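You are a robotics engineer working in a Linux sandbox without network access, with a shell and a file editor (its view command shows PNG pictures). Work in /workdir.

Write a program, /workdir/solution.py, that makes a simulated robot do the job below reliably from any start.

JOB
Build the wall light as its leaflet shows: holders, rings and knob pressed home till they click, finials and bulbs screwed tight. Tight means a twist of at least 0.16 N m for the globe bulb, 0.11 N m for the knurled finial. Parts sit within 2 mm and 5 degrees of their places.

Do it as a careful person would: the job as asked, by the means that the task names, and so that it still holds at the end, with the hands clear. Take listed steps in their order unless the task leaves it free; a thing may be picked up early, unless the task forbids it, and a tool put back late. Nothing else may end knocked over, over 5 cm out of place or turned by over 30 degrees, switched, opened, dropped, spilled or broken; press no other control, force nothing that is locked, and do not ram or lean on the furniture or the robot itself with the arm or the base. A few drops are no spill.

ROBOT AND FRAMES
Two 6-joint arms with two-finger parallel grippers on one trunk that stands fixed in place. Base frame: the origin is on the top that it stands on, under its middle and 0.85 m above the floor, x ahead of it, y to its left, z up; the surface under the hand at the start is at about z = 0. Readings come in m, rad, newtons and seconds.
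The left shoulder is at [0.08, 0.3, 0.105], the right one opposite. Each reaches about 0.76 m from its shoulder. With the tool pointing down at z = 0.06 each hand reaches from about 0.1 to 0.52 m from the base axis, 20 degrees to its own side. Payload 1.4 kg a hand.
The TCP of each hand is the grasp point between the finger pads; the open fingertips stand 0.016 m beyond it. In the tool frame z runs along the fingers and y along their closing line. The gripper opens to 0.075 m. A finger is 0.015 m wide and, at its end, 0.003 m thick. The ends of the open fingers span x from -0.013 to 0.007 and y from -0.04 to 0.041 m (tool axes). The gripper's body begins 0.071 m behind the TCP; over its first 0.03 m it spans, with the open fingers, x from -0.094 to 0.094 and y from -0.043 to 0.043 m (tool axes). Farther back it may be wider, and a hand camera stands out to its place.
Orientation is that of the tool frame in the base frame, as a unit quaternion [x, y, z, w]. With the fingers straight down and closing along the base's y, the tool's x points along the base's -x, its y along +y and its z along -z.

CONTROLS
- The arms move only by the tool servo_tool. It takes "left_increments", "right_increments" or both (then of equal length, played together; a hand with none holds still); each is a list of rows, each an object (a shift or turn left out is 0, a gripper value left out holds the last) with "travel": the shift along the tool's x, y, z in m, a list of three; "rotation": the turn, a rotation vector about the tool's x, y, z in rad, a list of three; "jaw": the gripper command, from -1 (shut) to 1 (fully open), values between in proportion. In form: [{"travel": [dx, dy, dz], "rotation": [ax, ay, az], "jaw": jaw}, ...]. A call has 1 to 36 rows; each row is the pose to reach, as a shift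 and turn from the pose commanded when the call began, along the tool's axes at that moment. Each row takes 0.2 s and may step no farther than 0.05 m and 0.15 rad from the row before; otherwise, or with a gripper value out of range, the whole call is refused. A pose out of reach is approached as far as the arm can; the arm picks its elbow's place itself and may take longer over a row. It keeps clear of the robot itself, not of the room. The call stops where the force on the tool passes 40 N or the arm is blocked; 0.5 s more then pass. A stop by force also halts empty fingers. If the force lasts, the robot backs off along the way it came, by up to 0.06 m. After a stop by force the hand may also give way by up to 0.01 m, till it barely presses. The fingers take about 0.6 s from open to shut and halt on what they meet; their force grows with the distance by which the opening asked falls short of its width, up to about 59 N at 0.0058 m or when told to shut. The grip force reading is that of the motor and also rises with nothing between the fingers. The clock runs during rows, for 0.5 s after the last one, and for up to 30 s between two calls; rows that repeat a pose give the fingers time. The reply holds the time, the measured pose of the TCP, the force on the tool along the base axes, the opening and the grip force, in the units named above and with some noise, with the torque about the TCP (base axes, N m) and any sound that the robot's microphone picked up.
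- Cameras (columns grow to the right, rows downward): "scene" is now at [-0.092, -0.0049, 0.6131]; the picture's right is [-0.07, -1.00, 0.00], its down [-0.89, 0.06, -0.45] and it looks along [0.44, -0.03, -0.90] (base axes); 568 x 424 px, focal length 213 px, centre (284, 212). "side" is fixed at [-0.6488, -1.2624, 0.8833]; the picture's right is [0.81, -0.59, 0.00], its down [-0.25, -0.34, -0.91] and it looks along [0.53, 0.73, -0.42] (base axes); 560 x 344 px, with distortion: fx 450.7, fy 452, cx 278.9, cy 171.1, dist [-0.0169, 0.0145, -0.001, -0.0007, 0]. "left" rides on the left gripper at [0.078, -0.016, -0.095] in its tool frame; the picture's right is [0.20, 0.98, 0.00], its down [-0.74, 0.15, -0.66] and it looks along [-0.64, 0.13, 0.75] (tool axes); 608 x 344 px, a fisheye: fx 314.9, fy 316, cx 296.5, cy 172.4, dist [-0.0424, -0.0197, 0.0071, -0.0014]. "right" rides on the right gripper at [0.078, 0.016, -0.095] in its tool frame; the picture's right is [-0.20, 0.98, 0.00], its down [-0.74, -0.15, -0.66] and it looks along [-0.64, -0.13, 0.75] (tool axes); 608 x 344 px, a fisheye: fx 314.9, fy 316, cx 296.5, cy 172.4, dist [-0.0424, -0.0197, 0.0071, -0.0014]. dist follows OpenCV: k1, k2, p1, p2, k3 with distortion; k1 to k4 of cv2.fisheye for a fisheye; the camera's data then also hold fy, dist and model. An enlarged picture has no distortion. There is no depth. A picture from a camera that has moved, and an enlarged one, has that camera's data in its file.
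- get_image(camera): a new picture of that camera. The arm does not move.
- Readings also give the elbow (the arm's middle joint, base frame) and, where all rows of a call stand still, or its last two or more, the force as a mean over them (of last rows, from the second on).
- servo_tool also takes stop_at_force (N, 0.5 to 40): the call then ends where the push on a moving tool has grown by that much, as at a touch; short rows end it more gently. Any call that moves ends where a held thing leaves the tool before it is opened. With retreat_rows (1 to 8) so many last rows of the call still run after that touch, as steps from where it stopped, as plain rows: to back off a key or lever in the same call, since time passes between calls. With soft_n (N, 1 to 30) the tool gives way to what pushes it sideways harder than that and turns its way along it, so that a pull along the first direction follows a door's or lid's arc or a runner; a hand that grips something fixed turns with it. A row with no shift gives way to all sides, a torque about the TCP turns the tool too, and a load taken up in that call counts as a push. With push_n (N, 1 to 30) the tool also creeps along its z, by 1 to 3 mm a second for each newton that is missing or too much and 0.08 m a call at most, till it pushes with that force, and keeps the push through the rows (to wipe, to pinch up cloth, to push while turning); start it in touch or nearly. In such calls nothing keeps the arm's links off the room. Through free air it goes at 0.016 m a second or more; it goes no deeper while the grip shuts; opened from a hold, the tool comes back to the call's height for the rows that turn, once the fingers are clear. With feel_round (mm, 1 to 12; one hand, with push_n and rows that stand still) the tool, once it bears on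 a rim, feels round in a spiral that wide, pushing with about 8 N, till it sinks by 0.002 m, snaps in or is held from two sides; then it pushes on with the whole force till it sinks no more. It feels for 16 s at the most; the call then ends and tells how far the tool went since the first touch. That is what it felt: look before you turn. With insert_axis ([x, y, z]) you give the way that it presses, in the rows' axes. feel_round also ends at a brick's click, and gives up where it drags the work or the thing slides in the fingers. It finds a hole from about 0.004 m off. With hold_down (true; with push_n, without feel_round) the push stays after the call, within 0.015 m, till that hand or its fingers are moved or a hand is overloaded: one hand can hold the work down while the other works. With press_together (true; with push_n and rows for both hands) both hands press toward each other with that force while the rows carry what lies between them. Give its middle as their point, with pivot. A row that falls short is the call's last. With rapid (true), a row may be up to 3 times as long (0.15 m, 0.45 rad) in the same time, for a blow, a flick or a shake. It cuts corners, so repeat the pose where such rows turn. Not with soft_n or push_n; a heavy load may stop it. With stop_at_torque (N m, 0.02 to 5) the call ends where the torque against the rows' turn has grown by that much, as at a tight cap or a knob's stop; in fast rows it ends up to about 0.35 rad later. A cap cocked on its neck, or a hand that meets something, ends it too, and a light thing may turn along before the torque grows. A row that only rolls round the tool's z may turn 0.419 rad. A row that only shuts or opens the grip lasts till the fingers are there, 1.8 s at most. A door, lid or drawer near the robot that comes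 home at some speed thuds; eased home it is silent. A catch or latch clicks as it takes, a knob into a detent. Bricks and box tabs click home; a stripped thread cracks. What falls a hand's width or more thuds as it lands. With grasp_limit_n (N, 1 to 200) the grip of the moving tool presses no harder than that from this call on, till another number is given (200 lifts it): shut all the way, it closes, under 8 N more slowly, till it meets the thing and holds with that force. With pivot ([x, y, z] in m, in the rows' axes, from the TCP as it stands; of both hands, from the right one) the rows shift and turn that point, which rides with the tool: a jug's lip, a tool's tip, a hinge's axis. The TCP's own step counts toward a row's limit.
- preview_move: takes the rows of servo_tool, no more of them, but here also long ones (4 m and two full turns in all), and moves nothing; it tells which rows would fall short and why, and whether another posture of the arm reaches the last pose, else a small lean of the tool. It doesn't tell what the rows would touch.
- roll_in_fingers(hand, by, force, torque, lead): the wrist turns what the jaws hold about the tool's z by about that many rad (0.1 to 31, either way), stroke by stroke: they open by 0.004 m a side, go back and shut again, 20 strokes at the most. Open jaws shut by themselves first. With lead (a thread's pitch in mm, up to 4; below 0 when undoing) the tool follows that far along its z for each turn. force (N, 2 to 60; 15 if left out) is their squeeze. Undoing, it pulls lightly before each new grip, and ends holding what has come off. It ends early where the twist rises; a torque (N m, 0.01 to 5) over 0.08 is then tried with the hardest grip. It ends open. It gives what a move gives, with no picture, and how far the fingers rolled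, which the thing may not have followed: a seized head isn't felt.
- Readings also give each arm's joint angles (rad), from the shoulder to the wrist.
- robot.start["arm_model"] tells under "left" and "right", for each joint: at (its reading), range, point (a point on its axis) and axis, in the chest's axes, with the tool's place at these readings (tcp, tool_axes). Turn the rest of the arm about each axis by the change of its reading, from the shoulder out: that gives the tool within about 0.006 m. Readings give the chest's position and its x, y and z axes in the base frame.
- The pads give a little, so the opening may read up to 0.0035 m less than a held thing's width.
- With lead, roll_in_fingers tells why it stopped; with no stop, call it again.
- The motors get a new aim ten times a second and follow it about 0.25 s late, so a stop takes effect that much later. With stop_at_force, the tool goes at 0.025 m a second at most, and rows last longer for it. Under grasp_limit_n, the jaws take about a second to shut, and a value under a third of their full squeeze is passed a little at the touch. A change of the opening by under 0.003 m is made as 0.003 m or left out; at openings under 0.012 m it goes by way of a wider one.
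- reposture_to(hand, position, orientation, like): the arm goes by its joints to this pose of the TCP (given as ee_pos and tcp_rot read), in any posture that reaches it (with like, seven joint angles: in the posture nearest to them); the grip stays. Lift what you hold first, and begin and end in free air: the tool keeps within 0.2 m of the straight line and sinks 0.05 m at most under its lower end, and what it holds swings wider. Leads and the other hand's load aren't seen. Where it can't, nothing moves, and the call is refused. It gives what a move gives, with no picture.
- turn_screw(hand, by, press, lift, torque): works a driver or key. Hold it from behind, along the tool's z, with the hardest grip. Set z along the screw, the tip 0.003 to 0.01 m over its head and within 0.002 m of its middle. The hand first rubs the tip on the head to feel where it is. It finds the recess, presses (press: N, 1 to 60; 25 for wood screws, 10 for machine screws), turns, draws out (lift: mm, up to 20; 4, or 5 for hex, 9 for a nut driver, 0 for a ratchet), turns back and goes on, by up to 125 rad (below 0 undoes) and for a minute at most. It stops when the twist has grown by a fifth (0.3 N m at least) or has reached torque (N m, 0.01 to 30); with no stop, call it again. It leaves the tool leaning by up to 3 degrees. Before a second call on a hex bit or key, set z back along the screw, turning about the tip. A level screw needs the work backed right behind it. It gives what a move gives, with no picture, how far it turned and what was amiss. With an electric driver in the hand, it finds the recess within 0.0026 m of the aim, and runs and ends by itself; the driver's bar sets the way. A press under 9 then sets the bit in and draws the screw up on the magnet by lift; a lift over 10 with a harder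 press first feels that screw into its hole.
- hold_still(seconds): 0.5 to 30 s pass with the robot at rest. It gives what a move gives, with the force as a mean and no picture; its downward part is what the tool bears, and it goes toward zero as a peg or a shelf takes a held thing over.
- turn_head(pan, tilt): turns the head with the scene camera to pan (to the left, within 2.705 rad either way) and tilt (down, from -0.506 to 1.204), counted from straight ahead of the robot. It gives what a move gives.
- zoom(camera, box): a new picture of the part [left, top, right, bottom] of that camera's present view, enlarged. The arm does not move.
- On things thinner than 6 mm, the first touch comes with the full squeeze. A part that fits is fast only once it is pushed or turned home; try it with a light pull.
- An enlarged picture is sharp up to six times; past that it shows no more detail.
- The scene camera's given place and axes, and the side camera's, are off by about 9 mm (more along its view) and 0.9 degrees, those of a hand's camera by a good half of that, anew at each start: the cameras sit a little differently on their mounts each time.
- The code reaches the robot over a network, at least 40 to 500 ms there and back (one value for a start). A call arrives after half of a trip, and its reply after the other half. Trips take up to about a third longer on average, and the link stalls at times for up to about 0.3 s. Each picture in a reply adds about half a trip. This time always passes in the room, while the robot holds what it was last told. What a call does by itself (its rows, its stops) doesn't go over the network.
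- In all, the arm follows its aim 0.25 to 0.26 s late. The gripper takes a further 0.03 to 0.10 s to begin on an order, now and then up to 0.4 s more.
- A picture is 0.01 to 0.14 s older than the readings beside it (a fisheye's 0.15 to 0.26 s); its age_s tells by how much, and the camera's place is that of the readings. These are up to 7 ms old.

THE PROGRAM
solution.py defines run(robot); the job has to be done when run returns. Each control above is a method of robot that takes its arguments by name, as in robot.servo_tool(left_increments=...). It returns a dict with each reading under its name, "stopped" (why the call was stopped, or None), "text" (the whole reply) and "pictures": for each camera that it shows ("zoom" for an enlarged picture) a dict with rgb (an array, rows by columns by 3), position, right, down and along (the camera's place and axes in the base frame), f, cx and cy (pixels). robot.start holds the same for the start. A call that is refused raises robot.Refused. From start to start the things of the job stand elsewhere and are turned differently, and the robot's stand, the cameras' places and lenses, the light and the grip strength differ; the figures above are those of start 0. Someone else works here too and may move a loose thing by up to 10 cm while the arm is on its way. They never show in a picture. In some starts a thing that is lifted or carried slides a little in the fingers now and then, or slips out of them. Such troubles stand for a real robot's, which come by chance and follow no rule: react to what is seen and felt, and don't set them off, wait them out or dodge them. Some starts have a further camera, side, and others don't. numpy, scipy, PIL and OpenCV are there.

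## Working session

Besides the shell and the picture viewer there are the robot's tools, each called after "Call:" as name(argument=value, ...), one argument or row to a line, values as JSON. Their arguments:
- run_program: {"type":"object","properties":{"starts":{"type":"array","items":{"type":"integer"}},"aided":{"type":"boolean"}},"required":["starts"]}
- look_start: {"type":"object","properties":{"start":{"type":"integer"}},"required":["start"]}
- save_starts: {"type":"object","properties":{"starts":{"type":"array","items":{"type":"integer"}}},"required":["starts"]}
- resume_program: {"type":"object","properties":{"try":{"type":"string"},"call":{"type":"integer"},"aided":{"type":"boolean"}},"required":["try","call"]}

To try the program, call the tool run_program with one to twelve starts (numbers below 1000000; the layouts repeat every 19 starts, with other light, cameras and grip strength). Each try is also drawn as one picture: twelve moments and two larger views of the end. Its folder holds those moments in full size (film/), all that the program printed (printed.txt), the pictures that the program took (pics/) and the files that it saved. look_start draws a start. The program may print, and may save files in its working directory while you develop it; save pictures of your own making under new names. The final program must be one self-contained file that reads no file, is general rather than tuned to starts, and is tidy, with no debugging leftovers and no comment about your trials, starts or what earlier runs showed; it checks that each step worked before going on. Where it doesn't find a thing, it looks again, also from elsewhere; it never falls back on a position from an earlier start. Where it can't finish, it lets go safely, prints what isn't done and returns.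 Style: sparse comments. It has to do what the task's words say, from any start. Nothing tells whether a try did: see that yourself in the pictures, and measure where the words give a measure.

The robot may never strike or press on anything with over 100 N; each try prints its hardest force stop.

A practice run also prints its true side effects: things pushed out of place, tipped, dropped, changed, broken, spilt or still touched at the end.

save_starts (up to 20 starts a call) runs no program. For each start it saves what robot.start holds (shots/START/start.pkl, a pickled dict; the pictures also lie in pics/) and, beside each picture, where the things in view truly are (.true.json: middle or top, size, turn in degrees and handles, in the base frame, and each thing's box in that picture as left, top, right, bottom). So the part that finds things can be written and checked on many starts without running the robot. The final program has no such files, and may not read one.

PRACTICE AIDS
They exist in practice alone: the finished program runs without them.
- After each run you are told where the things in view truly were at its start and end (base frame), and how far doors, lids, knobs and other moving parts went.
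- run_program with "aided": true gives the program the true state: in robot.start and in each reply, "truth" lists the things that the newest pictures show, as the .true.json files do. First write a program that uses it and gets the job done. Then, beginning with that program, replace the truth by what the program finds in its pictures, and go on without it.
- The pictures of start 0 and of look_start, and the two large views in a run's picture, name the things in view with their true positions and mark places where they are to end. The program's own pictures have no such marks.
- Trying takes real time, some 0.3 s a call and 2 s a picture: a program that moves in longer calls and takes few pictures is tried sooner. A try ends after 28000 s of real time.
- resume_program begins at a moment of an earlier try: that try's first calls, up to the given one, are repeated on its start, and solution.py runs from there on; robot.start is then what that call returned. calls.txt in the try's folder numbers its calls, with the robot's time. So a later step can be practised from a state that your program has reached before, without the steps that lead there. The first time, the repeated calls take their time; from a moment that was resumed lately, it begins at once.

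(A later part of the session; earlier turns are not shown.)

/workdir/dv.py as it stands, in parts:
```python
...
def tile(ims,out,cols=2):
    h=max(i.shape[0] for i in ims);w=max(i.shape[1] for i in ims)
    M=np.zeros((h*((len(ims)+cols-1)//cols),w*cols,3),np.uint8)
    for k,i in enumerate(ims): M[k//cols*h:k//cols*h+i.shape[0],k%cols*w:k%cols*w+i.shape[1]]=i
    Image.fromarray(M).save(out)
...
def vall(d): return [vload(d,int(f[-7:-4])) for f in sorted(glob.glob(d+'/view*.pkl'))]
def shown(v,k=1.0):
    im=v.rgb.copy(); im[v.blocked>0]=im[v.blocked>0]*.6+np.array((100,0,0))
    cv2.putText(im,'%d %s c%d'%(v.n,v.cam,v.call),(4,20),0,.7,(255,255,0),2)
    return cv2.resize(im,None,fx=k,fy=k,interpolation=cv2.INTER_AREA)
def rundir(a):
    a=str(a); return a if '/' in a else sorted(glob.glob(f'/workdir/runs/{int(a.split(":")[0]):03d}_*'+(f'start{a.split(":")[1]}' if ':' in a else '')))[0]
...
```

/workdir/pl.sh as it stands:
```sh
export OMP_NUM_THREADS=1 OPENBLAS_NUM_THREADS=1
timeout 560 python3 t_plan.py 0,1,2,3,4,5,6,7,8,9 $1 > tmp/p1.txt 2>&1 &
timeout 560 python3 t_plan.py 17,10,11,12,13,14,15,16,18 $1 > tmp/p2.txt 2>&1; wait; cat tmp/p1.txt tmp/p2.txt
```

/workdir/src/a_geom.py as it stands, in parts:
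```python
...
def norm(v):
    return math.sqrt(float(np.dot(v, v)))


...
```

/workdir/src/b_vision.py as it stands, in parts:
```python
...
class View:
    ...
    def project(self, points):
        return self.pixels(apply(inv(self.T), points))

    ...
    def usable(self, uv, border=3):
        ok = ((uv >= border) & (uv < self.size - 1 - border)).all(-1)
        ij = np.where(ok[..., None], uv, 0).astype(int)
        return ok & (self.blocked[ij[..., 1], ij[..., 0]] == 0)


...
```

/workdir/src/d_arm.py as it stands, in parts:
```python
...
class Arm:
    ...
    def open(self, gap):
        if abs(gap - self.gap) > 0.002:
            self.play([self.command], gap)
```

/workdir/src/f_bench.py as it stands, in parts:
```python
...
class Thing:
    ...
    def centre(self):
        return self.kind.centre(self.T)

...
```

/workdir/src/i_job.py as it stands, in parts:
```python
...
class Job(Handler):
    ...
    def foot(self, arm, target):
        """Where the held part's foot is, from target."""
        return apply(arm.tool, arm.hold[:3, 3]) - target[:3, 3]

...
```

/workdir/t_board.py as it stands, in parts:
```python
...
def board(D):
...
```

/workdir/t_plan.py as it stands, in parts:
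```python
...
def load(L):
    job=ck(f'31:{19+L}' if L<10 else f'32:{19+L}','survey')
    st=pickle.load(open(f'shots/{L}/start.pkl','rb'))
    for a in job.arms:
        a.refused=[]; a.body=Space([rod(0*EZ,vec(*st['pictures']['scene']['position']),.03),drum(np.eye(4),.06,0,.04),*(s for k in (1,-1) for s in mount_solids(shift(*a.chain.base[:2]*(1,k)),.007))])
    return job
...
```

```bash
cd /workdir && cat t_plan.py t_ck.py; (bash pl.sh > tmp/pl_out.txt 2>&1 &) ; cat src/b_vision.py
```

```text
exec(open('/workdir/t_ck.py').read())
def load(L):
    job=ck(f'31:{19+L}' if L<10 else f'32:{19+L}','survey')
    st=pickle.load(open(f'shots/{L}/start.pkl','rb'))
    for a in job.arms:
        a.refused=[]; a.body=Space([rod(0*EZ,vec(*st['pictures']['scene']['position']),.03),drum(np.eye(4),.06,0,.04),*(s for k in (1,-1) for s in mount_solids(shift(*a.chain.base[:2]*(1,k)),.007))])
    return job
def simulate(job,verbose=True,kinds=None):
    b=job.bench; out=[]
    for k in (PLATE,*ROUND_KINDS):
        r=sorted(b.loose(k),key=lambda t:-t.score)
        for t in r[k.count:]: b.things.remove(t)
        if len([t for t in r if t.likely])<k.count: out.append('MISSING '+k.name)
    for step in STEPS:
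        for at in step.places:
            place=shift(*at,step.height); target=b.board@place; rise=step.entry-step.height+.014; s=''
            for n in range(6):
                things=b.loose(step.kind)
                if not things: break
                t0=time.time()
                try: p=job.choose(things,target,rise,step.lean) if kinds is None or step.kind.name in kinds else 0
                except Trouble as e: p=None; s+=str(e)
                if not p:
                    if p is None: out.append('NOPLAN %s %s %s'%(step.kind.name,s,[(t.centre*1e3).round().astype(int).tolist() for t in things]))
                    things[0].place=place; break
                s+=' %s%d:%.1f%s%s'%(p.arm.name[0],round(math.atan2(p.clasp[0,2],-p.clasp[2,2])/RAD),p.cost,'' if job.least>0 else '(%d)'%(job.least*1e3),'[%ds]'%(time.time()-t0) if time.time()-t0>8 else '')
                if p.target is target: p.thing.place=place; break
                p.thing.T=p.target; p.thing.score=max(p.thing.score,.8)
            else: out.append('LOOP '+step.kind.name+s); things[0].place=place
            b.move_board(b.board)
            if s and p and (n>1 or '(' in s or '[' in s or p.cost>2 or 'r' in s and n): out.append(step.kind.name[:3]+s)
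    return out
if __name__=='__main__' and sys.argv[0].endswith('t_plan.py'):
    for L in map(int,sys.argv[1].split(',')):
        t0=time.time(); o=simulate(load(L),kinds=sys.argv[2].split(',') if len(sys.argv)>2 else None); print('L%d %ds'%(L,time.time()-t0),' | '.join(o),flush=True)
exec(open('/workdir/dv.py').read())
_src=open('/workdir/dev_tail.py').read()
import types
class _Robot: pass
_KINDS = {k.name: k for k in (PLATE, *ROUND_KINDS)}
_CLASSES = {c.__name__: c for c in list(globals().values()) if isinstance(c, type) and c.__module__ == Arm.__module__}
exec(_src[_src.index('def _unpack'):_src.index('def checkpoint')])
def ck(run,name):
    return _unpack(pickle.load(open(rundir(run)+f'/ck_{name}.pkl','rb'))[1],None,{})


# ------------------------------------------------------------------ vision

GREY, BLUE, GREEN, RED = vec(.33, .34, .33), vec(0, 0, 1), vec(0, 1, 0), vec(1, 0, 0)
WARM, ORANGE, ANY = vec(.6, .4, -1), vec(1, -.4, -.6), vec(0, 0, 0)
WOOD = vec(205, 166, 108)
AROUND = np.array([unit(v) for v in itertools.product((-1, 0, 1), repeat=3) if any(v)])


def camera_pose(picture):
    u, _, v = np.linalg.svd(np.c_[picture['right'], picture['down'], picture['along']])
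    return pose(u @ v, picture['position'])


class View:
    """A pinhole picture; T is the best guess of the camera's pose."""

    def __init__(self, picture):
        self.rgb = picture['rgb']
        self.f, self.centre = picture['f'], vec(picture['cx'] - 0.5, picture['cy'] - 0.5)
        self.T = self.told = camera_pose(picture)
        self.size = vec(self.rgb.shape[1], self.rgb.shape[0])
        self.blocked = np.zeros(self.rgb.shape[:2], np.uint8)
        self.layers, self.cov, self.wood = {}, np.zeros((6, 6)), WOOD

    def reduced(self, k):
        small = copy.copy(self)
        small.size, small.f, small.centre, small.layers = self.size // k, self.f / k, (self.centre + 0.5) / k - 0.5, {}
        w, h = small.size.astype(int)
        small.rgb = cv2.resize(self.rgb[:h * k, :w * k], (w, h), interpolation=cv2.INTER_AREA)
        small.blocked = self.blocked[k // 2::k, k // 2::k][:h, :w].copy()
        return small

    def wood_colour(self):
        """The colour of the bench top as this camera shows it."""
        uv = self.project([(x, y, 0) for x in np.arange(0.02, 0.44, 0.008) for y in np.arange(-0.5, 0.7, 0.008)])
        colours = sample(self.rgb, uv[self.usable(uv)][None])[0].astype(float)
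        t = np.log(colours + 8)
        colours = colours[(t[:, 1] - t[:, 2] > 0.25) & (t[:, 0] - t[:, 1] > 0.06) & (t[:, 1] > 4.5)]
        return np.median(colours[colours[:, 1] >= np.median(colours[:, 1])], 0) if len(colours) > 100 else None

    def tint(self, name):
        """Which pixels have this colour, judged against the wood."""
        if name not in self.layers:
            rgb = cv2.GaussianBlur(self.rgb.astype(np.float32), (0, 0), 0.9) * (WOOD / self.wood).astype(np.float32)
            t = np.log(rgb + 8) - np.log(WOOD + 8).astype(np.float32)
            red, yellow, light = t[..., 0] - t[..., 1], t[..., 1] - t[..., 2], t[..., 1]
            shade = np.minimum(light, 0)
            redder, yellower = red + 0.3 * shade, yellow + 0.4 * shade
            green = (red < -0.29) & (yellow > -0.37) & (yellow < 0.1) & (light > -1.3)
            brass = ((yellower > 0.17) & (redder < 0.16 + 0.3 * yellower)) | ((yellow > 0.12) & (red < -0.08)) | (yellow > 0.5)
            self.layers.update(
                green=green, white=(yellow < -0.18) & (red > -0.29) & (light > -0.4),
                black=(light < -1.05) | ((light < -0.3) & (yellow < -0.27) & (red > -0.29)),
                shiny=brass | (cv2.GaussianBlur(self.rgb[..., 1], (3, 3), 0) > 243),
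                amber=(redder > 0.07) & (yellower > 0.03) & (light > -0.9),
                wood=(abs(redder + 0.02) < 0.11) & (yellower < 0.17) & (yellower > -0.2) & (light > -0.9))
        return self.layers[name]

    def doubt(self, T, spread):
        """The twists by which a thing at T may seem off: its own spread and the camera's."""
        A = adjoint(inv(T))
        return np.linalg.cholesky(A @ self.cov @ A.T + spread @ spread.T + 1e-12 * np.eye(6))

    def tone(self, blur=0.8):
        if blur not in self.layers:
            self.layers[blur] = cv2.GaussianBlur(np.log(self.rgb.astype(np.float32) + 25), (0, 0), blur)
        return self.layers[blur]

    def response(self, cue, slack):
        """For 16 directions: is there an edge of this cue within slack pixels? At half size."""
        key = tuple(cue), slack
        if key not in self.layers:
            gx, gy = (cv2.Sobel(self.tone(), cv2.CV_32F, *d, scale=0.25) for d in ((1, 0), (0, 1)))
            if cue.any():
                gx, gy = gx @ cue.astype(np.float32), gy @ cue.astype(np.float32)
            else:
                k = (gx * gx + gy * gy).argmax(2)[..., None]
                gx, gy = np.take_along_axis(gx, k, 2)[..., 0], np.take_along_axis(gy, k, 2)[..., 0]
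            size, way = cv2.cartToPolar(gx, gy)
            size = np.clip((size - 0.04) / 0.16, 0, 1) * (self.blocked == 0)
            disc = cv2.getStructuringElement(cv2.MORPH_ELLIPSE, (2 * slack + 1,) * 2)
            maps = []
            for k in range(16):
                agree = np.cos(way - np.float32(k * math.pi / 8))
                m = (255 * size * np.clip(((agree if cue.any() else abs(agree)) - 0.85) / 0.1, 0, 1)).astype(np.uint8)
                maps.append(cv2.blur(cv2.dilate(m, disc), (slack | 1,) * 2)[::2, ::2])
            self.layers[key] = np.array(maps)
        return self.layers[key]

    def pixels(self, points):
        points = np.asarray(points)
        return self.f * points[..., :2] / np.maximum(points[..., 2:], 1e-4) + self.centre

    def project(self, points):
        return self.pixels(apply(inv(self.T), points))

    def rays(self, uv):
        xy = (np.asarray(uv, float) - self.centre) / self.f
        return np.concatenate([xy, np.ones(xy.shape[:-1] + (1,))], -1)

    def on_level(self, uv, z):
        d = self.rays(uv) @ self.T[:3, :3].T
        return self.T[:3, 3] + d * ((z - self.T[2, 3]) / d[..., 2:])

    def block(self, points, radius=0.0):
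        """Masks the hull of balls round these points."""
        p = (apply(inv(self.T), points)[:, None] + radius * AROUND).reshape(-1, 3)
        p = p[p[:, 2] > 0.01]
        if len(p):
            cv2.fillConvexPoly(self.blocked, cv2.convexHull(self.pixels(p).clip(-9000, 9000).astype(np.int32)), 1)

    def usable(self, uv, border=3):
        ok = ((uv >= border) & (uv < self.size - 1 - border)).all(-1)
        ij = np.where(ok[..., None], uv, 0).astype(int)
        return ok & (self.blocked[ij[..., 1], ij[..., 0]] == 0)


def sample(image, uv):
    uv = np.asarray(uv, np.float32)
    return cv2.remap(image, uv[..., 0], uv[..., 1], cv2.INTER_LINEAR, borderMode=cv2.BORDER_REPLICATE)


class Shape:
    """Edges to look for and the solids that may hide them. An edge's cue is the colour mix that rises inwards."""

    def __init__(self):
        self.fixed, self.turned, self.solids = [], [], []

    def edge(self, points, tangents, inward, cue, front=0.0, back=0.0):
        """It is seen where the normal front faces the eye or the normal back does, but not both."""
        self.fixed.append((points, *(np.broadcast_to(v, points.shape) for v in (tangents, inward, cue, front, back))))
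        return self

    def line(self, a, b, inward, cue, step=0.002, front=0.0, back=0.0):
        a, b = vec(*a), vec(*b)
        n = max(2, int(norm(b - a) / step))
        return self.edge(a + np.outer((np.arange(n) + 0.5) / n, b - a), unit(b - a), inward, cue, front, back)

    def oblong(self, half_x, half_y, z, cue, y=0.0, trim=0.002, between=None):
        """With between, it is a silhouette: the crease of two faces whose normals rise by these angles."""
        for out, along, a, b, step in ((EY, EX, half_y, half_x, 0.003), (EX, EY, half_x, half_y, 0.0015)):
            for s in (-1, 1):
                middle, half = vec(0, y, z) + s * a * out, (b - trim) * along
                faces = [s * out * math.cos(e) + EZ * math.sin(e) for e in between or ()]
                self.line(middle - half, middle + half, -unit(sum(faces)) if faces else -s * out, cue, step, *faces)
        return self

    def circle(self, r, z, cue, at=(0, 0), n=48, side=0, face=0, faces=None):
        """With side it counts only on the near (1) or far half, with face only when seen from above (1) or below."""
        a = np.linspace(0, 2 * math.pi, n, endpoint=False)
        out = np.c_[np.cos(a), np.sin(a), 0 * a]
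        normals = [nr * out + nz * EZ for nr, nz in faces or [(side, face)]]
        return self.edge(vec(*at, z) + r * out, np.c_[-out[:, 1], out[:, 0], 0 * a], -sum(normals) if faces else -out,
                         cue, *normals)

    def outline(self, profile, cue, at=(0, 0), step=0.0014):
        """The silhouette of a round body with the given (radius, height) profile, from the bottom up."""
        profile = np.array(profile, float)
        normals = [unit((dz, -dr)) for dr, dz in np.diff(profile, axis=0)]
        for (r, z), a, b in zip(profile[1:-1], normals, normals[1:]):
            if a[0] * b[1] - a[1] * b[0] > 0:
                self.circle(r, z, cue, at, max(12, int(2 * math.pi * r / step)), faces=(a, b))
        self.turned.append((profile, cue, vec(*at, 0), step))
        return self

    def block(self, low, high):
        self.solids.append(('block', vec(*low), vec(*high)))
        return self

    def tube(self, inner, outer, low, high, at=(0, 0)):
        self.solids.append(('tube', vec(*at), inner, outer, low, high))
        return self

    def ball(self, r, z, at=(0, 0)):
        self.solids.append(('ball', vec(*at, z), r))
        return self

    def add(self, other, x=0.0, y=0.0, z=0.0, edges=True):
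        d = vec(x, y, z)
        if edges:
            self.fixed += [(g[0] + d,) + g[1:] for g in other.fixed]
            self.turned += [(profile + (0, z), c, at + (x, y, 0), step) for profile, c, at, step in other.turned]
        for s in other.solids:
            self.solids.append((s[0], s[1] + d, s[2] + d) if s[0] == 'block' else (s[0], s[1] + d, s[2])
                               if s[0] == 'ball' else (s[0], s[1] + d[:2], s[2], s[3], s[4] + z, s[5] + z))
        return self

    def hides(self, points, eye):
        rays = eye - points
        length = np.linalg.norm(rays, axis=1)
        rays = rays / length[:, None] + 1e-9
        hidden = np.zeros(len(points), bool)
        slack = 0.0003

        def slab(low, high, axis):
            a, b = (low + slack - points[:, axis]) / rays[:, axis], (high - slack - points[:, axis]) / rays[:, axis]
            return np.minimum(a, b), np.maximum(a, b)

        def within(centre, r):
            o, d = points[:, :len(centre)] - centre, rays[:, :len(centre)]
            a, b = (d * d).sum(1), (o * d).sum(1)
            disc = b * b - a * ((o * o).sum(1) - r * r)
            root = np.sqrt(np.maximum(disc, 0))
            return np.where(disc > 0, (-b - root) / a, 9), np.where(disc > 0, (-b + root) / a, -9)

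        for s in self.solids:
            if s[0] == 'block':
                spans = [slab(s[1][k], s[2][k], k) for k in range(3)]
            elif s[0] == 'ball':
                spans = [within(s[1], s[2] - slack)]
            else:
                spans = [slab(s[4], s[5], 2), within(s[1], s[3] - slack)]
            first = np.max([a for a, _ in spans] + [0 * length], 0)
            last = np.min([b for _, b in spans] + [length], 0)
            hit = last > first
            if s[0] == 'tube' and s[2] > 0:
                a, b = within(s[1], s[2] + slack)
                hit &= (first < a) | (last > b)
            hidden |= hit
        return hidden

    def edges(self, eye):
        """Points, tangents, inward directions and cues of the edges seen from eye."""
        groups = list(self.fixed)
        for profile, cue, at, step in self.turned:
            e = eye - at
            far, bearing = math.hypot(e[0], e[1]) + 1e-9, math.atan2(e[1], e[0])
            for (r0, z0), (r1, z1) in zip(profile[:-1], profile[1:]):
                span = math.hypot(r1 - r0, z1 - z0)
                nr, nz = (z1 - z0) / span, (r0 - r1) / span
                c = (nr * r0 - nz * (e[2] - z0)) / (nr * far + 1e-12)
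                if abs(c) >= 0.995:
                    continue
                n = max(1, round(span / step))
                s = (np.arange(n)[:, None] + 0.5) / n
                for a in (bearing + math.acos(c), bearing - math.acos(c)):
                    out = heading(a)
                    groups.append((at + out * (r0 + s * (r1 - r0)) + EZ * (z0 + s * (z1 - z0)),
                                   np.tile(unit(out * (r1 - r0) + EZ * (z1 - z0)), (n, 1)),
                                   np.tile(-out * nr - EZ * nz, (n, 1)), np.tile(cue, (n, 1)), *np.zeros((2, n, 3))))
        points, tangents, inward, cues, front, back = (np.concatenate(g) for g in zip(*groups))
        seen = np.flatnonzero((((eye - points) * front).sum(1) >= 0) != (((eye - points) * back).sum(1) > 0))
        seen = seen[~self.hides(points[seen], eye)]
        return points[seen], tangents[seen], inward[seen], cues[seen]


class Trace:
    """The visible edges of a shape in a picture; C is the shape's pose in the camera's frame."""

    def __init__(self, view, shape, C, cover=None, clip=True):
        eye = inv(C)[:3, 3]
        points, tangents, inward, cues = shape.edges(eye)
        inside = apply(C, points)
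        uv = view.pixels(inside)
        keep = inside[:, 2] > 0.02
        if clip:
            keep &= view.usable(uv)
        for other, D in cover or ():
            keep &= ~other.hides(apply(inv(D), inside), inv(D)[:3, 3])
        t = view.pixels(apply(C, points + 1e-4 * tangents)) - uv
        normal = np.c_[-t[:, 1], t[:, 0]] / (np.linalg.norm(t, axis=1)[:, None] + 1e-12)
        normal *= np.where(((view.pixels(apply(C, points + 1e-4 * inward)) - uv) * normal).sum(1) < 0, -1, 1)[:, None]
        self.view, self.total = view, len(points)
        self.points, self.uv, self.normal, self.cues = points[keep], uv[keep], normal[keep], cues[keep]

    def search(self, reach):
        """Offsets along the normals to the likeliest edges, and their contrast."""
        steps = np.arange(-math.ceil(reach) - 2, math.ceil(reach) + 3, 1.0)
        along = np.c_[self.normal[:, 1], -self.normal[:, 0]]
        grid = self.uv[:, None] + steps[None, :, None] * self.normal[:, None]
        tone = self.view.tone()
        rows = sum(sample(tone, grid + k * along[:, None]) for k in (-1.2, 0, 1.2)) / 3
        rise = rows[:, 2:] - rows[:, :-2]
        free = ~self.cues.any(1)
        g = np.where(free[:, None], 0.6 * np.linalg.norm(rise, axis=2), np.einsum('nsc,nc->ns', rise, self.cues))
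        g = g * self.view.usable(grid[:, 1:-1], 0)
        peak = (g[:, 1:-1] >= g[:, :-2]) & (g[:, 1:-1] > g[:, 2:])
        score = np.sqrt(np.clip(g[:, 1:-1], 0, 0.4)) * peak * np.exp(-0.5 * (steps[2:-2] / reach) ** 2)
        k, i = score.argmax(1), np.arange(len(g))
        a, b, c = g[i, k], g[i, k + 1], g[i, k + 2]
        offset = steps[k + 2] + np.clip(0.5 * (a - c) / np.minimum(a - 2 * b + c, -1e-6), -1, 1)
        return offset, np.where(score[i, k] > 0, b, 0)

    def slopes(self, C):
        """How the edges move along their normals as the shape shifts and turns in its own frame."""
        p = apply(C, self.points)
        n = self.view.f / p[:, 2:] * np.c_[self.normal, -(self.normal * p[:, :2]).sum(1) / p[:, 2]] @ C[:3, :3]
        return np.c_[n, np.cross(self.points, n)]


def seek(view, shape, C, spread, cover=None, tries=3000, best=4):
    """The likeliest poses near C; spread's columns are the twists by which C may be off."""
    trace = Trace(view, shape, C, cover, clip=False)
    if len(trace.points) < 8:
        return []
    rng = np.random.default_rng(len(trace.points))
    pick = rng.permutation(len(trace.points))[:260]
    points, cues = trace.points[pick].astype(np.float32), trace.cues[pick]
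    ways = np.round(np.arctan2(trace.normal[pick, 1], trace.normal[pick, 0]) / (math.pi / 8)).astype(int) % 16
    kinds, kind = np.unique(cues, axis=0, return_inverse=True)
    moves = np.sqrt(np.median(((trace.slopes(C) @ spread) ** 2).sum(1)))

    def score(twists, slack):
        R = (C[:3, :3] @ Rotation.from_rotvec(twists[:, 3:]).as_matrix()).astype(np.float32)
        uv = view.pixels(points @ R.transpose(0, 2, 1) + apply(C, twists[:, :3]).astype(np.float32)[:, None])
        seen = view.usable(uv)
        ij = (np.where(seen[..., None], uv + 1, 0) / 2).astype(int)
        maps = np.array([view.response(c, slack) for c in kinds])
        hits = maps[kind.ravel(), ways, ij[..., 1], ij[..., 0]] / 255
        return np.where(seen, hits, 0.25).mean(1)

    z = rng.normal(size=(tries, spread.shape[1]))
    z[0] = 0
    scale = 1.0
    for count in (40, 20, 10, best):
        slack = min((2, 4, 8), key=lambda s: abs(s - 0.3 * moves * scale))
        value = score(z @ spread.T, slack) - 0.003 * (z * z).sum(1)
        kept = []
        for i in np.argsort(-value)[:600]:
            if not kept or ((z[kept] - z[i]) ** 2).sum(1).min() > 0.1:
                kept.append(i)
                if len(kept) == count:
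                    break
        leaders = z[kept]
        scale *= 0.42
        z = np.r_[leaders, np.repeat(leaders, tries // (2 * len(kept)), 0)]
        z[len(kept):] += scale * rng.normal(size=z[len(kept):].shape)
    return [C @ twist(spread @ v) for v in leaders]


class Fit:
    """A shape's pose C in the camera's frame, drawn to the picture's edges but held near a guess."""

    def __init__(self, view, shape, C, guess, spread, cover=None, reaches=(7, 5, 3, 2, 2)):
        self.view, self.C, self.quality, self.count, self.info = view, C, 0.0, 0, np.zeros((6, 6))
        stiffness = np.linalg.inv(spread @ spread.T + 1e-13 * np.eye(6))
        grain = max(1.0, 0.00025 * view.f / norm(C[:3, 3]))
        for reach in np.multiply(reaches, grain):
            trace = Trace(view, shape, self.C, cover)
            if len(trace.points) < 12:
                self.quality = 0.0
                return
            offset, contrast = trace.search(reach)
            J, away, step = trace.slopes(self.C), untwist(inv(guess) @ self.C), np.zeros(6)
            sure = np.clip((contrast - 0.03) / 0.1, 0, 1) * 2 / reach
            for _ in range(4):
                weight = sure / (1 + ((offset - J @ step) / (0.3 * reach)) ** 2) ** 2
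                self.info = J.T @ (J * weight[:, None])
                step = np.linalg.solve(self.info + stiffness, J.T @ (weight * offset) - stiffness @ away)
            self.C = self.C @ twist(step)
            good = (abs(offset - J @ step) < 1.2 * grain) & (contrast > 0.05)
            self.quality, self.count = good.sum() / max(len(good), 0.35 * trace.total), int(good.sum())
        self.T = view.T @ self.C


def find(view, shape, T, spread, cover=None, tries=3000, best=4):
    """The best fit of a shape thought to be at T, or None."""
    C, spread = inv(view.T) @ T, view.doubt(T, spread)
    starts = seek(view, shape, C, spread, cover, tries, best) if tries else []
    fits = [Fit(view, shape, D, C, spread, cover) for D in starts + [C]]
    fit = max(fits, key=lambda f: f.quality)
    return fit if fit.quality > 0 else None
```

```bash
cd /workdir && grep -h -B1 -E "DONE|FAILED" runs/031_start*/log.txt | grep -v "^--" | paste - - | awk '{$1=$2=$3=""; print}' | sed -E 's/ +/ /g' | sed -E 's/[0-9]+ [0-9.]+ [0-9.]+ (DONE|FAILED)/\1/' | cut -c1-150 | sort -k12 | head -80; cat tmp/pl_out.txt
```

```text
 place 0.91 234 [-1.03 -0.4 0.92 1.04 6.16 -0.01] DONE plate (0.0, 0.013) 0.0009166009213304079
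 place 0.8 206 [-0.71 0.35 1.07 4.05 13.07 0.02] DONE plate (0.0, 0.013) 0.0010693527998793008
 place 0.87 224 [-0.5 -0.47 1.33 -1.39 5.88 -0.01] DONE plate (0.0, 0.013) 0.0013334149723547122
 place 0.85 217 [-0.08 -0.29 1.66 0.47 -9.82 -0.02] DONE plate (0.0, 0.013) 0.0016624934798467016
 place 0.98 141 [ 0.07 -0.16 1.02 -2.23 1. -0. ] DONE bulb (-0.08, 0.013) 0.0010193337661881657
 place 0.76 117 [ 0.49 -0.18 0.87 0.5 1.34 -0. ] DONE bulb (0.08, 0.013) 0.0008683811382028672
 place 0.47 36 [ 0.03 -0.01 -0.13 -0.58 -0.91 -0. ] DONE finial (-0.04, 0.013) -0.0001253332545642291
 place 0.75 106 [ 0.37 -0.05 -0.38 -1.54 6.85 0. ] DONE finial (-0.04, 0.013) -0.0003839314766858476
 place 0.65 92 [ 0.33 0.28 -0.65 -6.01 -1.81 0. ] DONE finial (-0.04, 0.013) -0.0006508375440365671
 place 0.71 101 [ 0.26 0.12 -0.46 -8.47 -1.88 0. ] DONE finial (0.04, 0.013) -0.0004611323495004663
 place 0.67 112 [ 0.18 -0.02 0.12 0.84 5.21 0. ] DONE finial (0.04, 0.013) 0.00011839836859022651
 place 0.66 91 [ 0.18 -0.56 0.54 3.78 4.96 -0. ] DONE holder (-0.08, 0.013) 0.0005388872748216117
 place 0.82 113 [ 0.3 0.51 1.01 -8.38 -3.17 -0. ] DONE holder (-0.08, 0.013) 0.0010113715931649968
 place 0.74 103 [ 0.16 -0.14 1.43 -5.5 2.15 0. ] DONE holder (-0.08, 0.013) 0.0014328875886422746
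 place 0.62 87 [ 0.09 -0.23 2.3 3.84 8.79 0. ] DONE holder (-0.08, 0.013) 0.0023018837250504756
 place 0.63 87 [ 0.15 0.2 -0.17 0.75 -3.71 -0. ] DONE holder (0.0, 0.013) -0.00016655751344811856
 place 0.82 111 [ 0.37 0.08 -0.56 -0.2 -4.15 -0. ] DONE holder (0.0, 0.013) -0.0005621591226601837
 place 0.78 107 [ 0.07 -0.48 0.51 1.11 4.37 -0. ] DONE holder (0.0, 0.013) 0.0005062946105299469
 place 0.78 109 [ 0.47 -0.13 0.85 1.41 1.56 0. ] DONE holder (0.08, 0.013) 0.0008526672392057608
 place 0.72 102 [ 0.15 0.12 1.85 -4.19 3. 0. ] DONE holder (0.08, 0.013) 0.001849248675241038
 place 0.86 161 [ 0.23 -0.37 0.56 -0.4 -0.93 -0. ] DONE ring (-0.08, 0.013) 0.0005632530814013922
 place 0.93 174 [ 0.05 0.04 0.57 -2.6 0.5 0. ] DONE ring (0.0, 0.013) 0.0005744538813740457
 place 0.27 51 [ 0.39 -0.36 11.61 2.57 6.67 -0. ] DONE ring (0.0, 0.013) None
 place 0.9 158 [ 0.07 0.22 0.39 0.6 -1.51 -0. ] DONE ring (0.08, 0.013) 0.0003909907322160455
 place 0.76 143 [ 0.16 -0.01 1.01 0.61 -0.96 0. ] DONE ring (0.08, 0.013) 0.001012306645183668
 place 0.81 126 [ 0.5 -0.2 0.42 -3.61 2.62 0. ] DONE rosette (0.0, 0.013) 0.0004158468390403833
 place 0.81 122 [ 0.25 -0.14 0.02 -1.84 -4.15 -0. ] DONE rosette (0.0, 0.013) 2.125114997528904e-05
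 place 0.68 102 [ 0.13 0.91 0.2 -5.74 2.34 0. ] DONE rosette (0.08, 0.013) 0.00020484435872557272
 place 0.78 124 [ 0.56 -0.12 0.25 -3.92 1.62 0. ] DONE rosette (0.08, 0.013) 0.00024864719400642665
 place 0.91 105 [ 0.32 0.62 0.3 -0.99 -3.46 0. ] DONE shade (-0.08, 0.013) 0.0002975676940278546
 place 0.61 71 [ 0.17 -0.73 -0.15 5.43 1.89 -0. ] DONE shade (0.0, 0.013) -0.0001538146109696173
 place 0.69 86 [ 0.61 -0.48 0.72 -0.51 1.94 0. ] DONE shade (0.0, 0.013) 0.0007201629715716112
 place 0.83 86 [ 0.12 -0.27 1.32 4.08 -2.36 -0. ] DONE shade (0.08, 0.013) 0.0013187585145498781
 place 0.7 88 [ 0.05 -1.08 1.39 -1.94 -1.16 -0. ] DONE shade (0.08, 0.013) 0.001388046613755807
 place 0.82 85 [ 0.16 0.33 1.51 1.95 5.87 -0. ] DONE shade (0.08, 0.013) 0.0015053637586315075
 place 0.62 87 [ 1.23 0.61 1.56 -7.09 3.96 -0. ] FAILED holder (0.0, 0.013) 0.0015611429883977367
 place 0.95 173 [ 0.35 -0.61 23.89 3.06 -0.1 -0. ] FAILED ring (0.08, 0.013) 0.02389465723073926
 place 0.87 132 [-0.47 0.2 0.26 0.35 3.39 -0. ] DONE bulb (-0.08, 0.013) 0.00026190366482047034
 place 0.75 93 [-0.24 0.11 0.11 -2.03 -2.1 -0. ] DONE bulb (0.0, 0.013) 0.00011291428391751318
 place 0.9 137 [-0.05 -0.1 0.18 -4.78 -1.88 -0. ] DONE bulb (0.0, 0.013) 0.0001833520449871645
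 place 0.72 99 [-0.47 -0.03 -0.85 6.26 -5.13 0. ] DONE finial (-0.04, 0.013) -0.000845386318857895
 place 0.77 105 [-0.76 -0. -1.58 4.54 -6.26 0. ] DONE finial (-0.04, 0.013) -0.001583835263381267
 place 0.73 121 [-0.23 -0.11 0.03 3.82 1.15 0. ] DONE finial (0.04, 0.013) 2.6414187436464565e-05
 place 0.74 101 [-0.11 0.23 -0.35 4.61 4.39 -0. ] DONE holder (-0.08, 0.013) -0.000348149418306562
 place 0.84 116 [-0.54 0.15 0.62 -6.75 -2.67 0. ] DONE holder (-0.08, 0.013) 0.0006247931743910452
 place 0.75 104 [-0.54 -0.22 0.78 4.27 -2.29 0. ] DONE holder (-0.08, 0.013) 0.000783682826958676
 place 0.68 93 [-0.36 -0.25 1.32 7.53 -0.21 -0. ] DONE holder (-0.08, 0.013) 0.0013207647691107494
 place 0.67 93 [-0.6 0.42 1.33 -6.58 -4. -0. ] DONE holder (-0.08, 0.013) 0.0013337613364066865
 place 0.69 97 [-0.09 0.04 1.6 -4.73 -5.24 0. ] DONE holder (-0.08, 0.013) 0.0015955656243833473
 place 0.8 109 [-0.82 0.15 -0.15 -5.51 -5.27 0. ] DONE holder (0.0, 0.013) -0.00014934215887097563
 place 0.61 83 [-0.73 0.09 0.33 -3.11 -1.37 0. ] DONE holder (0.0, 0.013) 0.0003280931491901548
 place 0.92 127 [-0.03 -0.53 0.79 0.78 0.14 -0. ] DONE holder (0.0, 0.013) 0.0007909934967484343
 place 0.74 103 [-0.09 0.3 1.96 -1.97 -4.89 -0. ] DONE holder (0.0, 0.013) 0.001962186776790338
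 place 0.74 102 [-0.41 0.19 0.5 1.93 -3.98 -0. ] DONE holder (0.08, 0.013) 0.0004995332992215745
 place 0.61 84 [-0.1 -0.43 1. 2.7 2.39 -0. ] DONE holder (0.08, 0.013) 0.001000149642544499
 place 0.73 101 [-0.13 0.62 1.76 -4.97 -7.42 0. ] DONE holder (0.08, 0.013) 0.0017597934902050735
 place 0.23 34 [-0.07 0. 6.3 -2.13 -0.08 0. ] FAILED knob (0.0, -0.033) None
 place 0.59 142 [ 0.52 -0.32 0.55 -2.04 -11.25 -0.01] DONE plate (0.0, 0.013) 0.0005532850247904203
 place 0.88 165 [-0.41 -0.07 0.31 0.98 -3.48 -0. ] DONE ring (-0.08, 0.013) 0.00030828420067084694
 place 0.96 180 [-0.08 0.28 0.85 -5.38 -1.33 0. ] DONE ring (-0.08, 0.013) 0.0008532621395808196
 place 0.9 169 [-0.16 0.02 0.47 -1.27 -2.53 -0. ] DONE ring (0.0, 0.013) 0.0004667996531817417
 place 0.95 111 [-0.21 0.48 -0.93 -5.99 -4.7 0. ] DONE rosette (-0.08, 0.013) -0.0009276422560022465
 place 0.83 123 [-1.05 0.42 0.26 -3.11 -1. -0. ] DONE rosette (-0.08, 0.013) 0.00026090680161836716
 place 0.84 130 [-0.29 0.81 0.49 -1.91 -4.73 0. ] DONE rosette (-0.08, 0.013) 0.000491571447123855
 place 0.84 117 [-0.21 -0.62 0.03 -3. -4.58 -0. ] DONE rosette (0.0, 0.013) 3.332483088226007e-05
 place 0.77 112 [-0.44 -0.46 0.2 -1.66 -3.42 -0. ] DONE rosette (0.08, 0.013) 0.0001984044352541653
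 place 0.78 102 [-0.43 -0.62 -0.35 1.81 -4.08 0. ] DONE shade (-0.08, 0.013) -0.00034977080858048654
 place 0.76 91 [-0.25 0.38 0.67 -1.73 3.04 -0. ] DONE shade (-0.08, 0.013) 0.000670666695574855
 place 0.82 98 [-0.1 0.12 0.57 -2.13 -1.37 0. ] DONE shade (0.0, 0.013) 0.000573870352525381
```

```bash
cd /workdir && grep -n -B8 -A3 "LOST" runs/0[23]*_start*/log.txt | cut -c1-220 | head -80; cat tmp/pl_out.txt
```

```text
runs/031_start20/log.txt-64-  89  214.5  43.3 gripped 0.0238 26.2 [ 0.14 -1.67 -1.21]
runs/031_start20/log.txt-65-  92  221.5  43.5 held holder 0.81 59 [-1.33 -0.03 -0.31  1.01 23.52 -1.37]
runs/031_start20/log.txt-66-  95  227.6  43.5 set down [1.89 2.21 2.69] [-1.  -0.6  2.5]
runs/031_start20/log.txt-67-  97  230.9  43.7 plan holder left direct cost 0.01 [162.07 558.53  25.3 ] lean 0 0.01 0.041 0.00 0.041 [213.92 271.99  22.2 ]
runs/031_start20/log.txt-68-  99  234.4  43.9 refind holder [np.float64(0.94)] [-1.24 -0.05  0.14] [ 0. -0.  1.] True
runs/031_start20/log.txt-69- 103  240.9  43.9 at part None [0.4  0.87 0.35] [-0.7  0.3  2.1]
runs/031_start20/log.txt-70- 104  242.9  43.9 gripped 0.0242 31.3 [ 0.25  0.66 -0.58]
runs/031_start20/log.txt-71- 106  247.5  44.0    * servo_tool stopped in row 5 (left hand): the held thing left the tool; the commanded pose is now the measured one ['stopped in row 5 (left hand): the held thing left the
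runs/031_start20/log.txt:72: 107  248.5  44.0 LOST holder 0.0 [241.77 448.16 102.38]
runs/031_start20/log.txt-73- 109  250.6  44.4 plan holder left direct cost 0.18 [222.55 498.34  31.35] lean 0 0.01 0.041 0.00 0.041 [213.92 271.99  22.2 ]
runs/031_start20/log.txt-74- 111  253.7  44.7 refind holder [np.float64(0.48), np.float64(0.48)] [-0.61  0.37 -0.93] [-0.   -0.01  1.  ] True
runs/031_start20/log.txt-75- 124  271.6  46.3 plan holder left direct cost 0.02 [222.03 499.88  32.07] lean 0 0.01 0.041 0.00 0.041 [213.92 271.99  22.2 ]
--
runs/031_start23/log.txt-348- 727 1384.7 102.0 DONE ring (0.0, 0.013) 0.0005744538813740457
runs/031_start23/log.txt-349- 727 1384.7 102.0 == checkpoint ring1 call 727
runs/031_start23/log.txt-350- 727 1384.7 106.2 plan ring left direct cost 1.36 [317.47  81.64  12.29] lean 6 0.35 0.050 0.60 0.050 [213.17 308.86  59.  ]
runs/031_start23/log.txt-351- 729 1392.2 106.4 refind ring [np.float64(0.72)] [-1.    0.65  0.24] [0. 0. 1.] True
runs/031_start23/log.txt-352- 733 1397.7 106.4 at part None [-0.65  0.26 -0.86] [-0.9  0.7  1.4]
runs/031_start23/log.txt-353- 734 1399.5 106.4 gripped 0.0322 30.2 [ 0.02  0.15 -1.29]
runs/031_start23/log.txt-354- 737 1404.7 106.7 held ring 0.99 144 [ 0.35 -0.08  3.28  0.21  2.9  -0.02]
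runs/031_start23/log.txt-355- 738 1409.0 106.8    * servo_tool stopped in row 16 (left hand): the held thing left the tool; the commanded pose is now the measured one ['stopped in row 16 (left hand): the held thing left 
runs/031_start23/log.txt:356: 739 1410.1 106.8 LOST ring 0.0 [208.37 306.56 113.67]
runs/031_start23/log.txt-357- 796 1520.9 110.4 TROUBLE no ring is to be found
runs/031_start23/log.txt-358- 796 1520.9 110.4     bulb [372.2 109.9  31.4] axis [ 0.79 -0.52  0.33] score 0.96 sharp 1709 
runs/031_start23/log.txt-359- 796 1520.9 110.4     bulb [424.7 -53.4  31.6] axis [ 0.66  0.74 -0.1 ] score 0.90 sharp 1485 
```

```bash
cd /workdir && sleep 240; cat tmp/p1.txt tmp/p2.txt
```

```text
L0 39s hol l-90:4.0 r54:2.4 l0:0.1 | hol l-96:4.2 l54:2.3 r0:0.0 | fin l-42:2.7 r0:0.1 | bul r-90:3.8 r-24:1.2
L1 45s hol l-90:3.6 l-48:2.3 l0:0.0 | hol l-90:4.1 l-48:2.2 l0:0.0 | bul r96:4.4 l30:1.3 | bul r120:5.0 l-18:1.1
L2 45s hol l84:3.9 l54:2.3 l0:0.0 | hol l84:4.1 l-48:2.5 l0:0.1 | fin l-84:4.4 l-42:2.3 l0:0.0 | bul r-36:2.5 | kno l78:5.4 l-42:3.5 l0:0.7
L3 36s bul r114:3.2[8s] l-18:1.1 | bul r-48:4.1 l-18:1.2
L4 37s fin l-84:4.6 l-42:2.2 l0:0.0 | rin l12:2.0 | bul r78:2.8 l-18:1.1
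L5 30s hol l84:3.8 l54:2.3 l0:0.0 | fin l84:4.0 l54:2.4 l0:0.1 | rin r18:2.2
L6 34s hol l90:4.1 l54:2.3 l0:0.0 | fin l-72:4.9 l-42:2.2 l0:0.0 | bul r-90:3.7 l-18:1.1
L7 42s hol l84:3.8 l-48:2.4 l0:0.0 | fin l90:3.9 l54:2.3 l0:0.0 | fin l-90:4.2 l-42:2.3 l0:0.0 | bul r66:4.2 l-18:1.2 | kno l-42:2.1
L8 39s hol l-90:3.6 l-48:2.4 l0:0.0 | hol l-90:3.5 l-48:2.2 l0:0.0 | hol l84:3.8 l-48:2.4 l0:0.0 | fin l84:4.2 l-42:2.4 l0:0.1
L9 24s rin l18:2.0 | rin l24:2.2 | bul l-42:6.2(-2) l-24:1.2
L17 39s hol l-90:3.6 l-48:2.2 l0:0.0 | pla l0:1.5(-2) | fin l-84:3.5 l-48:2.3 l0:0.0 | bul r-24:2.9
L10 35s hol l90:3.8 l-48:2.4 l0:0.0 | fin l84:4.1 l54:2.4 l0:0.1 | fin l-90:6.6(-5) l-42:2.3 l0:0.1
L11 24s rin l24:2.3
L12 34s hol l84:4.1 l-48:2.4 l0:0.0 | rin l24:2.4 | bul r-102:3.7 l-18:1.1 | bul r72:5.4(-2) l-18:1.1
L13 47s MISSING finial | hol l-90:3.6 l-48:2.3 l0:0.0 | hol l84:3.9 l54:2.4 l0:0.0 | fin l-84:3.7 l-42:2.2 l0:0.0 | fin l78:5.7 l54:2.3 l0:0.0 | rin r24:2.3 | bul r-96:3.9 l-18:1.1
L14 30s fin l-66:5.6 l-42:2.3 l0:0.0 | bul r102:2.9 l-18:1.1
L15 29s hol l-108:4.9 l-42:2.4 l0:0.0 | NOPLAN holder  [[221, 521, 13]] | rin r18:2.1 | rin r18:2.2 | kno l-18:2.2
L16 32s hol l84:3.8 l-48:2.4 l0:0.0 | NOPLAN plate  [[424, 278, 11]] | kno l90:7.3(-2)[11s] l54:2.2
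L18 29s hol l84:3.8 l-48:2.4 l0:0.0 | fin l78:4.1 l54:2.3 l0:0.0 | bul r72:4.0 l-24:1.3
```

```bash
cd /workdir && ls shots/15 shots/15/pics runs/032_start34 | head -40; cat vw.py; cat dv.py
```

```text
runs/032_start34:
calls.txt
ck_survey.pkl
film
film.png
log.txt
pics
printed.txt
solution.py
view000.pkl
view001.pkl
view002.pkl
view003.pkl
view004.pkl
view005.pkl
view006.pkl
view007.pkl
view008.pkl
view009.pkl
view010.pkl
view011.pkl
view012.pkl
view013.pkl
view014.pkl
view015.pkl
view016.pkl
view017.pkl
view018.pkl
view019.pkl
view020.pkl
view021.pkl
view022.pkl
view023.pkl
view024.pkl
view025.pkl
view026.pkl
view027.pkl
view028.pkl
view029.pkl
view030.pkl
# python3 vw.py run[:start] cols scale n1 n2 a-b ... -> tmp/a.png
exec(open('/workdir/dv.py').read())
d=rundir(sys.argv[1]); ns=[]
for a in sys.argv[4:]:
    ns+=list(range(int(a.split('-')[0]),int(a.split('-')[1])+1)) if '-' in a else [int(a)]
tile([shown(vload(d,n),float(sys.argv[3])) for n in ns if os.path.exists(f'{d}/view{n:03d}.pkl')],'/workdir/tmp/a.png',int(sys.argv[2]))
# offline helpers
import glob,pickle,sys,os,time
for _f in sorted(glob.glob('/workdir/src/[a-z]_*.py')): exec(open(_f).read())
from PIL import Image
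np.set_printoptions(precision=4,suppress=True,linewidth=200)
def recs(d,tag=None):
    out=[pickle.load(open(f,'rb')) for f in sorted(glob.glob(d+'/rec*.pkl'))]
    return [p for p in out if tag is None or p['tag']==tag]
def draw(view,shape,C,k=2,img=None,col=(0,255,255)):
    im=cv2.resize(view.rgb,None,fx=k,fy=k,interpolation=cv2.INTER_CUBIC) if img is None else img
    for u in Trace(view,shape,C).uv: cv2.circle(im,tuple(np.round(((u+.5)*k-.5)*8).astype(int)),7,col,-1,cv2.LINE_AA,3)
    return im
def tile(ims,out,cols=2):
    h=max(i.shape[0] for i in ims);w=max(i.shape[1] for i in ims)
    M=np.zeros((h*((len(ims)+cols-1)//cols),w*cols,3),np.uint8)
    for k,i in enumerate(ims): M[k//cols*h:k//cols*h+i.shape[0],k%cols*w:k%cols*w+i.shape[1]]=i
    Image.fromarray(M).save(out)
def gn(view,shape,C,sched=(10,6,4,3,2,2),prior=None):
    for reach in sched:
        tr=Trace(view,shape,C); o,g=tr.search(reach); J=tr.slopes(C); w0=np.clip(g/0.1,0,1)*(g>0.03); d=np.zeros(6)
        for it in range(4):
            w=w0/(1+((o-J@d)/(reach*0.35))**2)
            d=np.linalg.solve(J.T@(J*w[:,None])+np.diag([1e3]*3+[30]*3),J.T@(w*o))
        C=C@twist(d)
    return C,np.mean((np.abs(o-J@d)<1)&(g>0.03))
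import json
def truth_of(s):
    th={}
    for f in glob.glob(f'/workdir/shots/{s%19}/pics/*.true.json'):
        for t in json.load(open(f))['things']: th[(t['name'],tuple(t['centre']))]=t
    return list(th.values())
def log(*a): pass
def vload(d,n):
    x=pickle.load(open(f'{d}/view{n:03d}.pkl','rb')); v=object.__new__(View); vars(v).update(x); v.layers={}
    v.rgb=cv2.imdecode(x['rgb'],-1); v.blocked=cv2.imdecode(x['blocked'],-1); return v
def vall(d): return [vload(d,int(f[-7:-4])) for f in sorted(glob.glob(d+'/view*.pkl'))]
def shown(v,k=1.0):
    im=v.rgb.copy(); im[v.blocked>0]=im[v.blocked>0]*.6+np.array((100,0,0))
    cv2.putText(im,'%d %s c%d'%(v.n,v.cam,v.call),(4,20),0,.7,(255,255,0),2)
    return cv2.resize(im,None,fx=k,fy=k,interpolation=cv2.INTER_AREA)
def rundir(a):
    a=str(a); return a if '/' in a else sorted(glob.glob(f'/workdir/runs/{int(a.split(":")[0]):03d}_*'+(f'start{a.split(":")[1]}' if ':' in a else '')))[0]
def marks(view,shape,C,cover=None,k=1.5):
    im=cv2.resize(view.rgb,None,fx=k,fy=k,interpolation=cv2.INTER_CUBIC); tr=Trace(view,shape,C,cover); o,g=tr.search(2)
    for u,ok in zip(tr.uv,(abs(o)<1.2)&(g>.05)): cv2.circle(im,tuple(np.round(((u+.5)*k-.5)*8).astype(int)),11,(0,255,0) if ok else (255,0,255),-1,cv2.LINE_AA,3)
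    return im
```

```bash
cd /workdir && python3 vw.py 32:34 2 0.9 0 0 && cp tmp/a.png tmp/b.png && python3 - <<'E'
exec(open('/workdir/t_plan.py').read())
ims=[]
for L,p in ((15,(.221,.521)),(16,(.424,.278))):
    job=load(L); d=rundir(f'32:{19+L}')
    print(L,job.bench.board[:3,3],job.bench.back,[T[:2,3] for T,_,_ in job.bench.trays],job.arms[0].foot[:2,3])
    for t in job.bench.things:
        if norm(t.centre[:2]-p)<.16: print('  ',t.kind.name,(t.centre*1e3).round(),t.T[:3,2].round(2),t.T[:3,0].round(2),round(t.score,2))
    vs=[v for v in vall(d) if v.usable(v.project([(*p,.01)]),60).all()]
    vs.sort(key=lambda v:-v.f/norm(v.T[:3,3]-(*p,0)))
    ims+=[shown(v,1) for v in vs[:2]]
tile(ims,'tmp/a.png',2)
E
```

```text
15 [0.299 0.048 0.   ] 0.43445303633394333 [array([0.307 , 0.3389]), array([ 0.3095, -0.2405])] [0.056  0.2963]
   rosette [230. 375.  11.] [ 0. -0.  1.] [ 1.  0. -0.] 0.9
   holder [221. 521.  13.] [-1.  0. -0.] [-0.  0.  1.] 0.51
16 [0.3606 0.2902 0.    ] 0.46586726166694914 [array([0.3409, 0.5807]), array([ 0.3226, -0.0157])] [0.0631 0.2942]
   bulb [474. 177.  50.] [-0.03  0.04  1.  ] [1.   0.   0.03] 0.36
   plate [424. 278.  11.] [-0.01 -0.    1.  ] [-0.01  1.    0.  ] 0.58
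```

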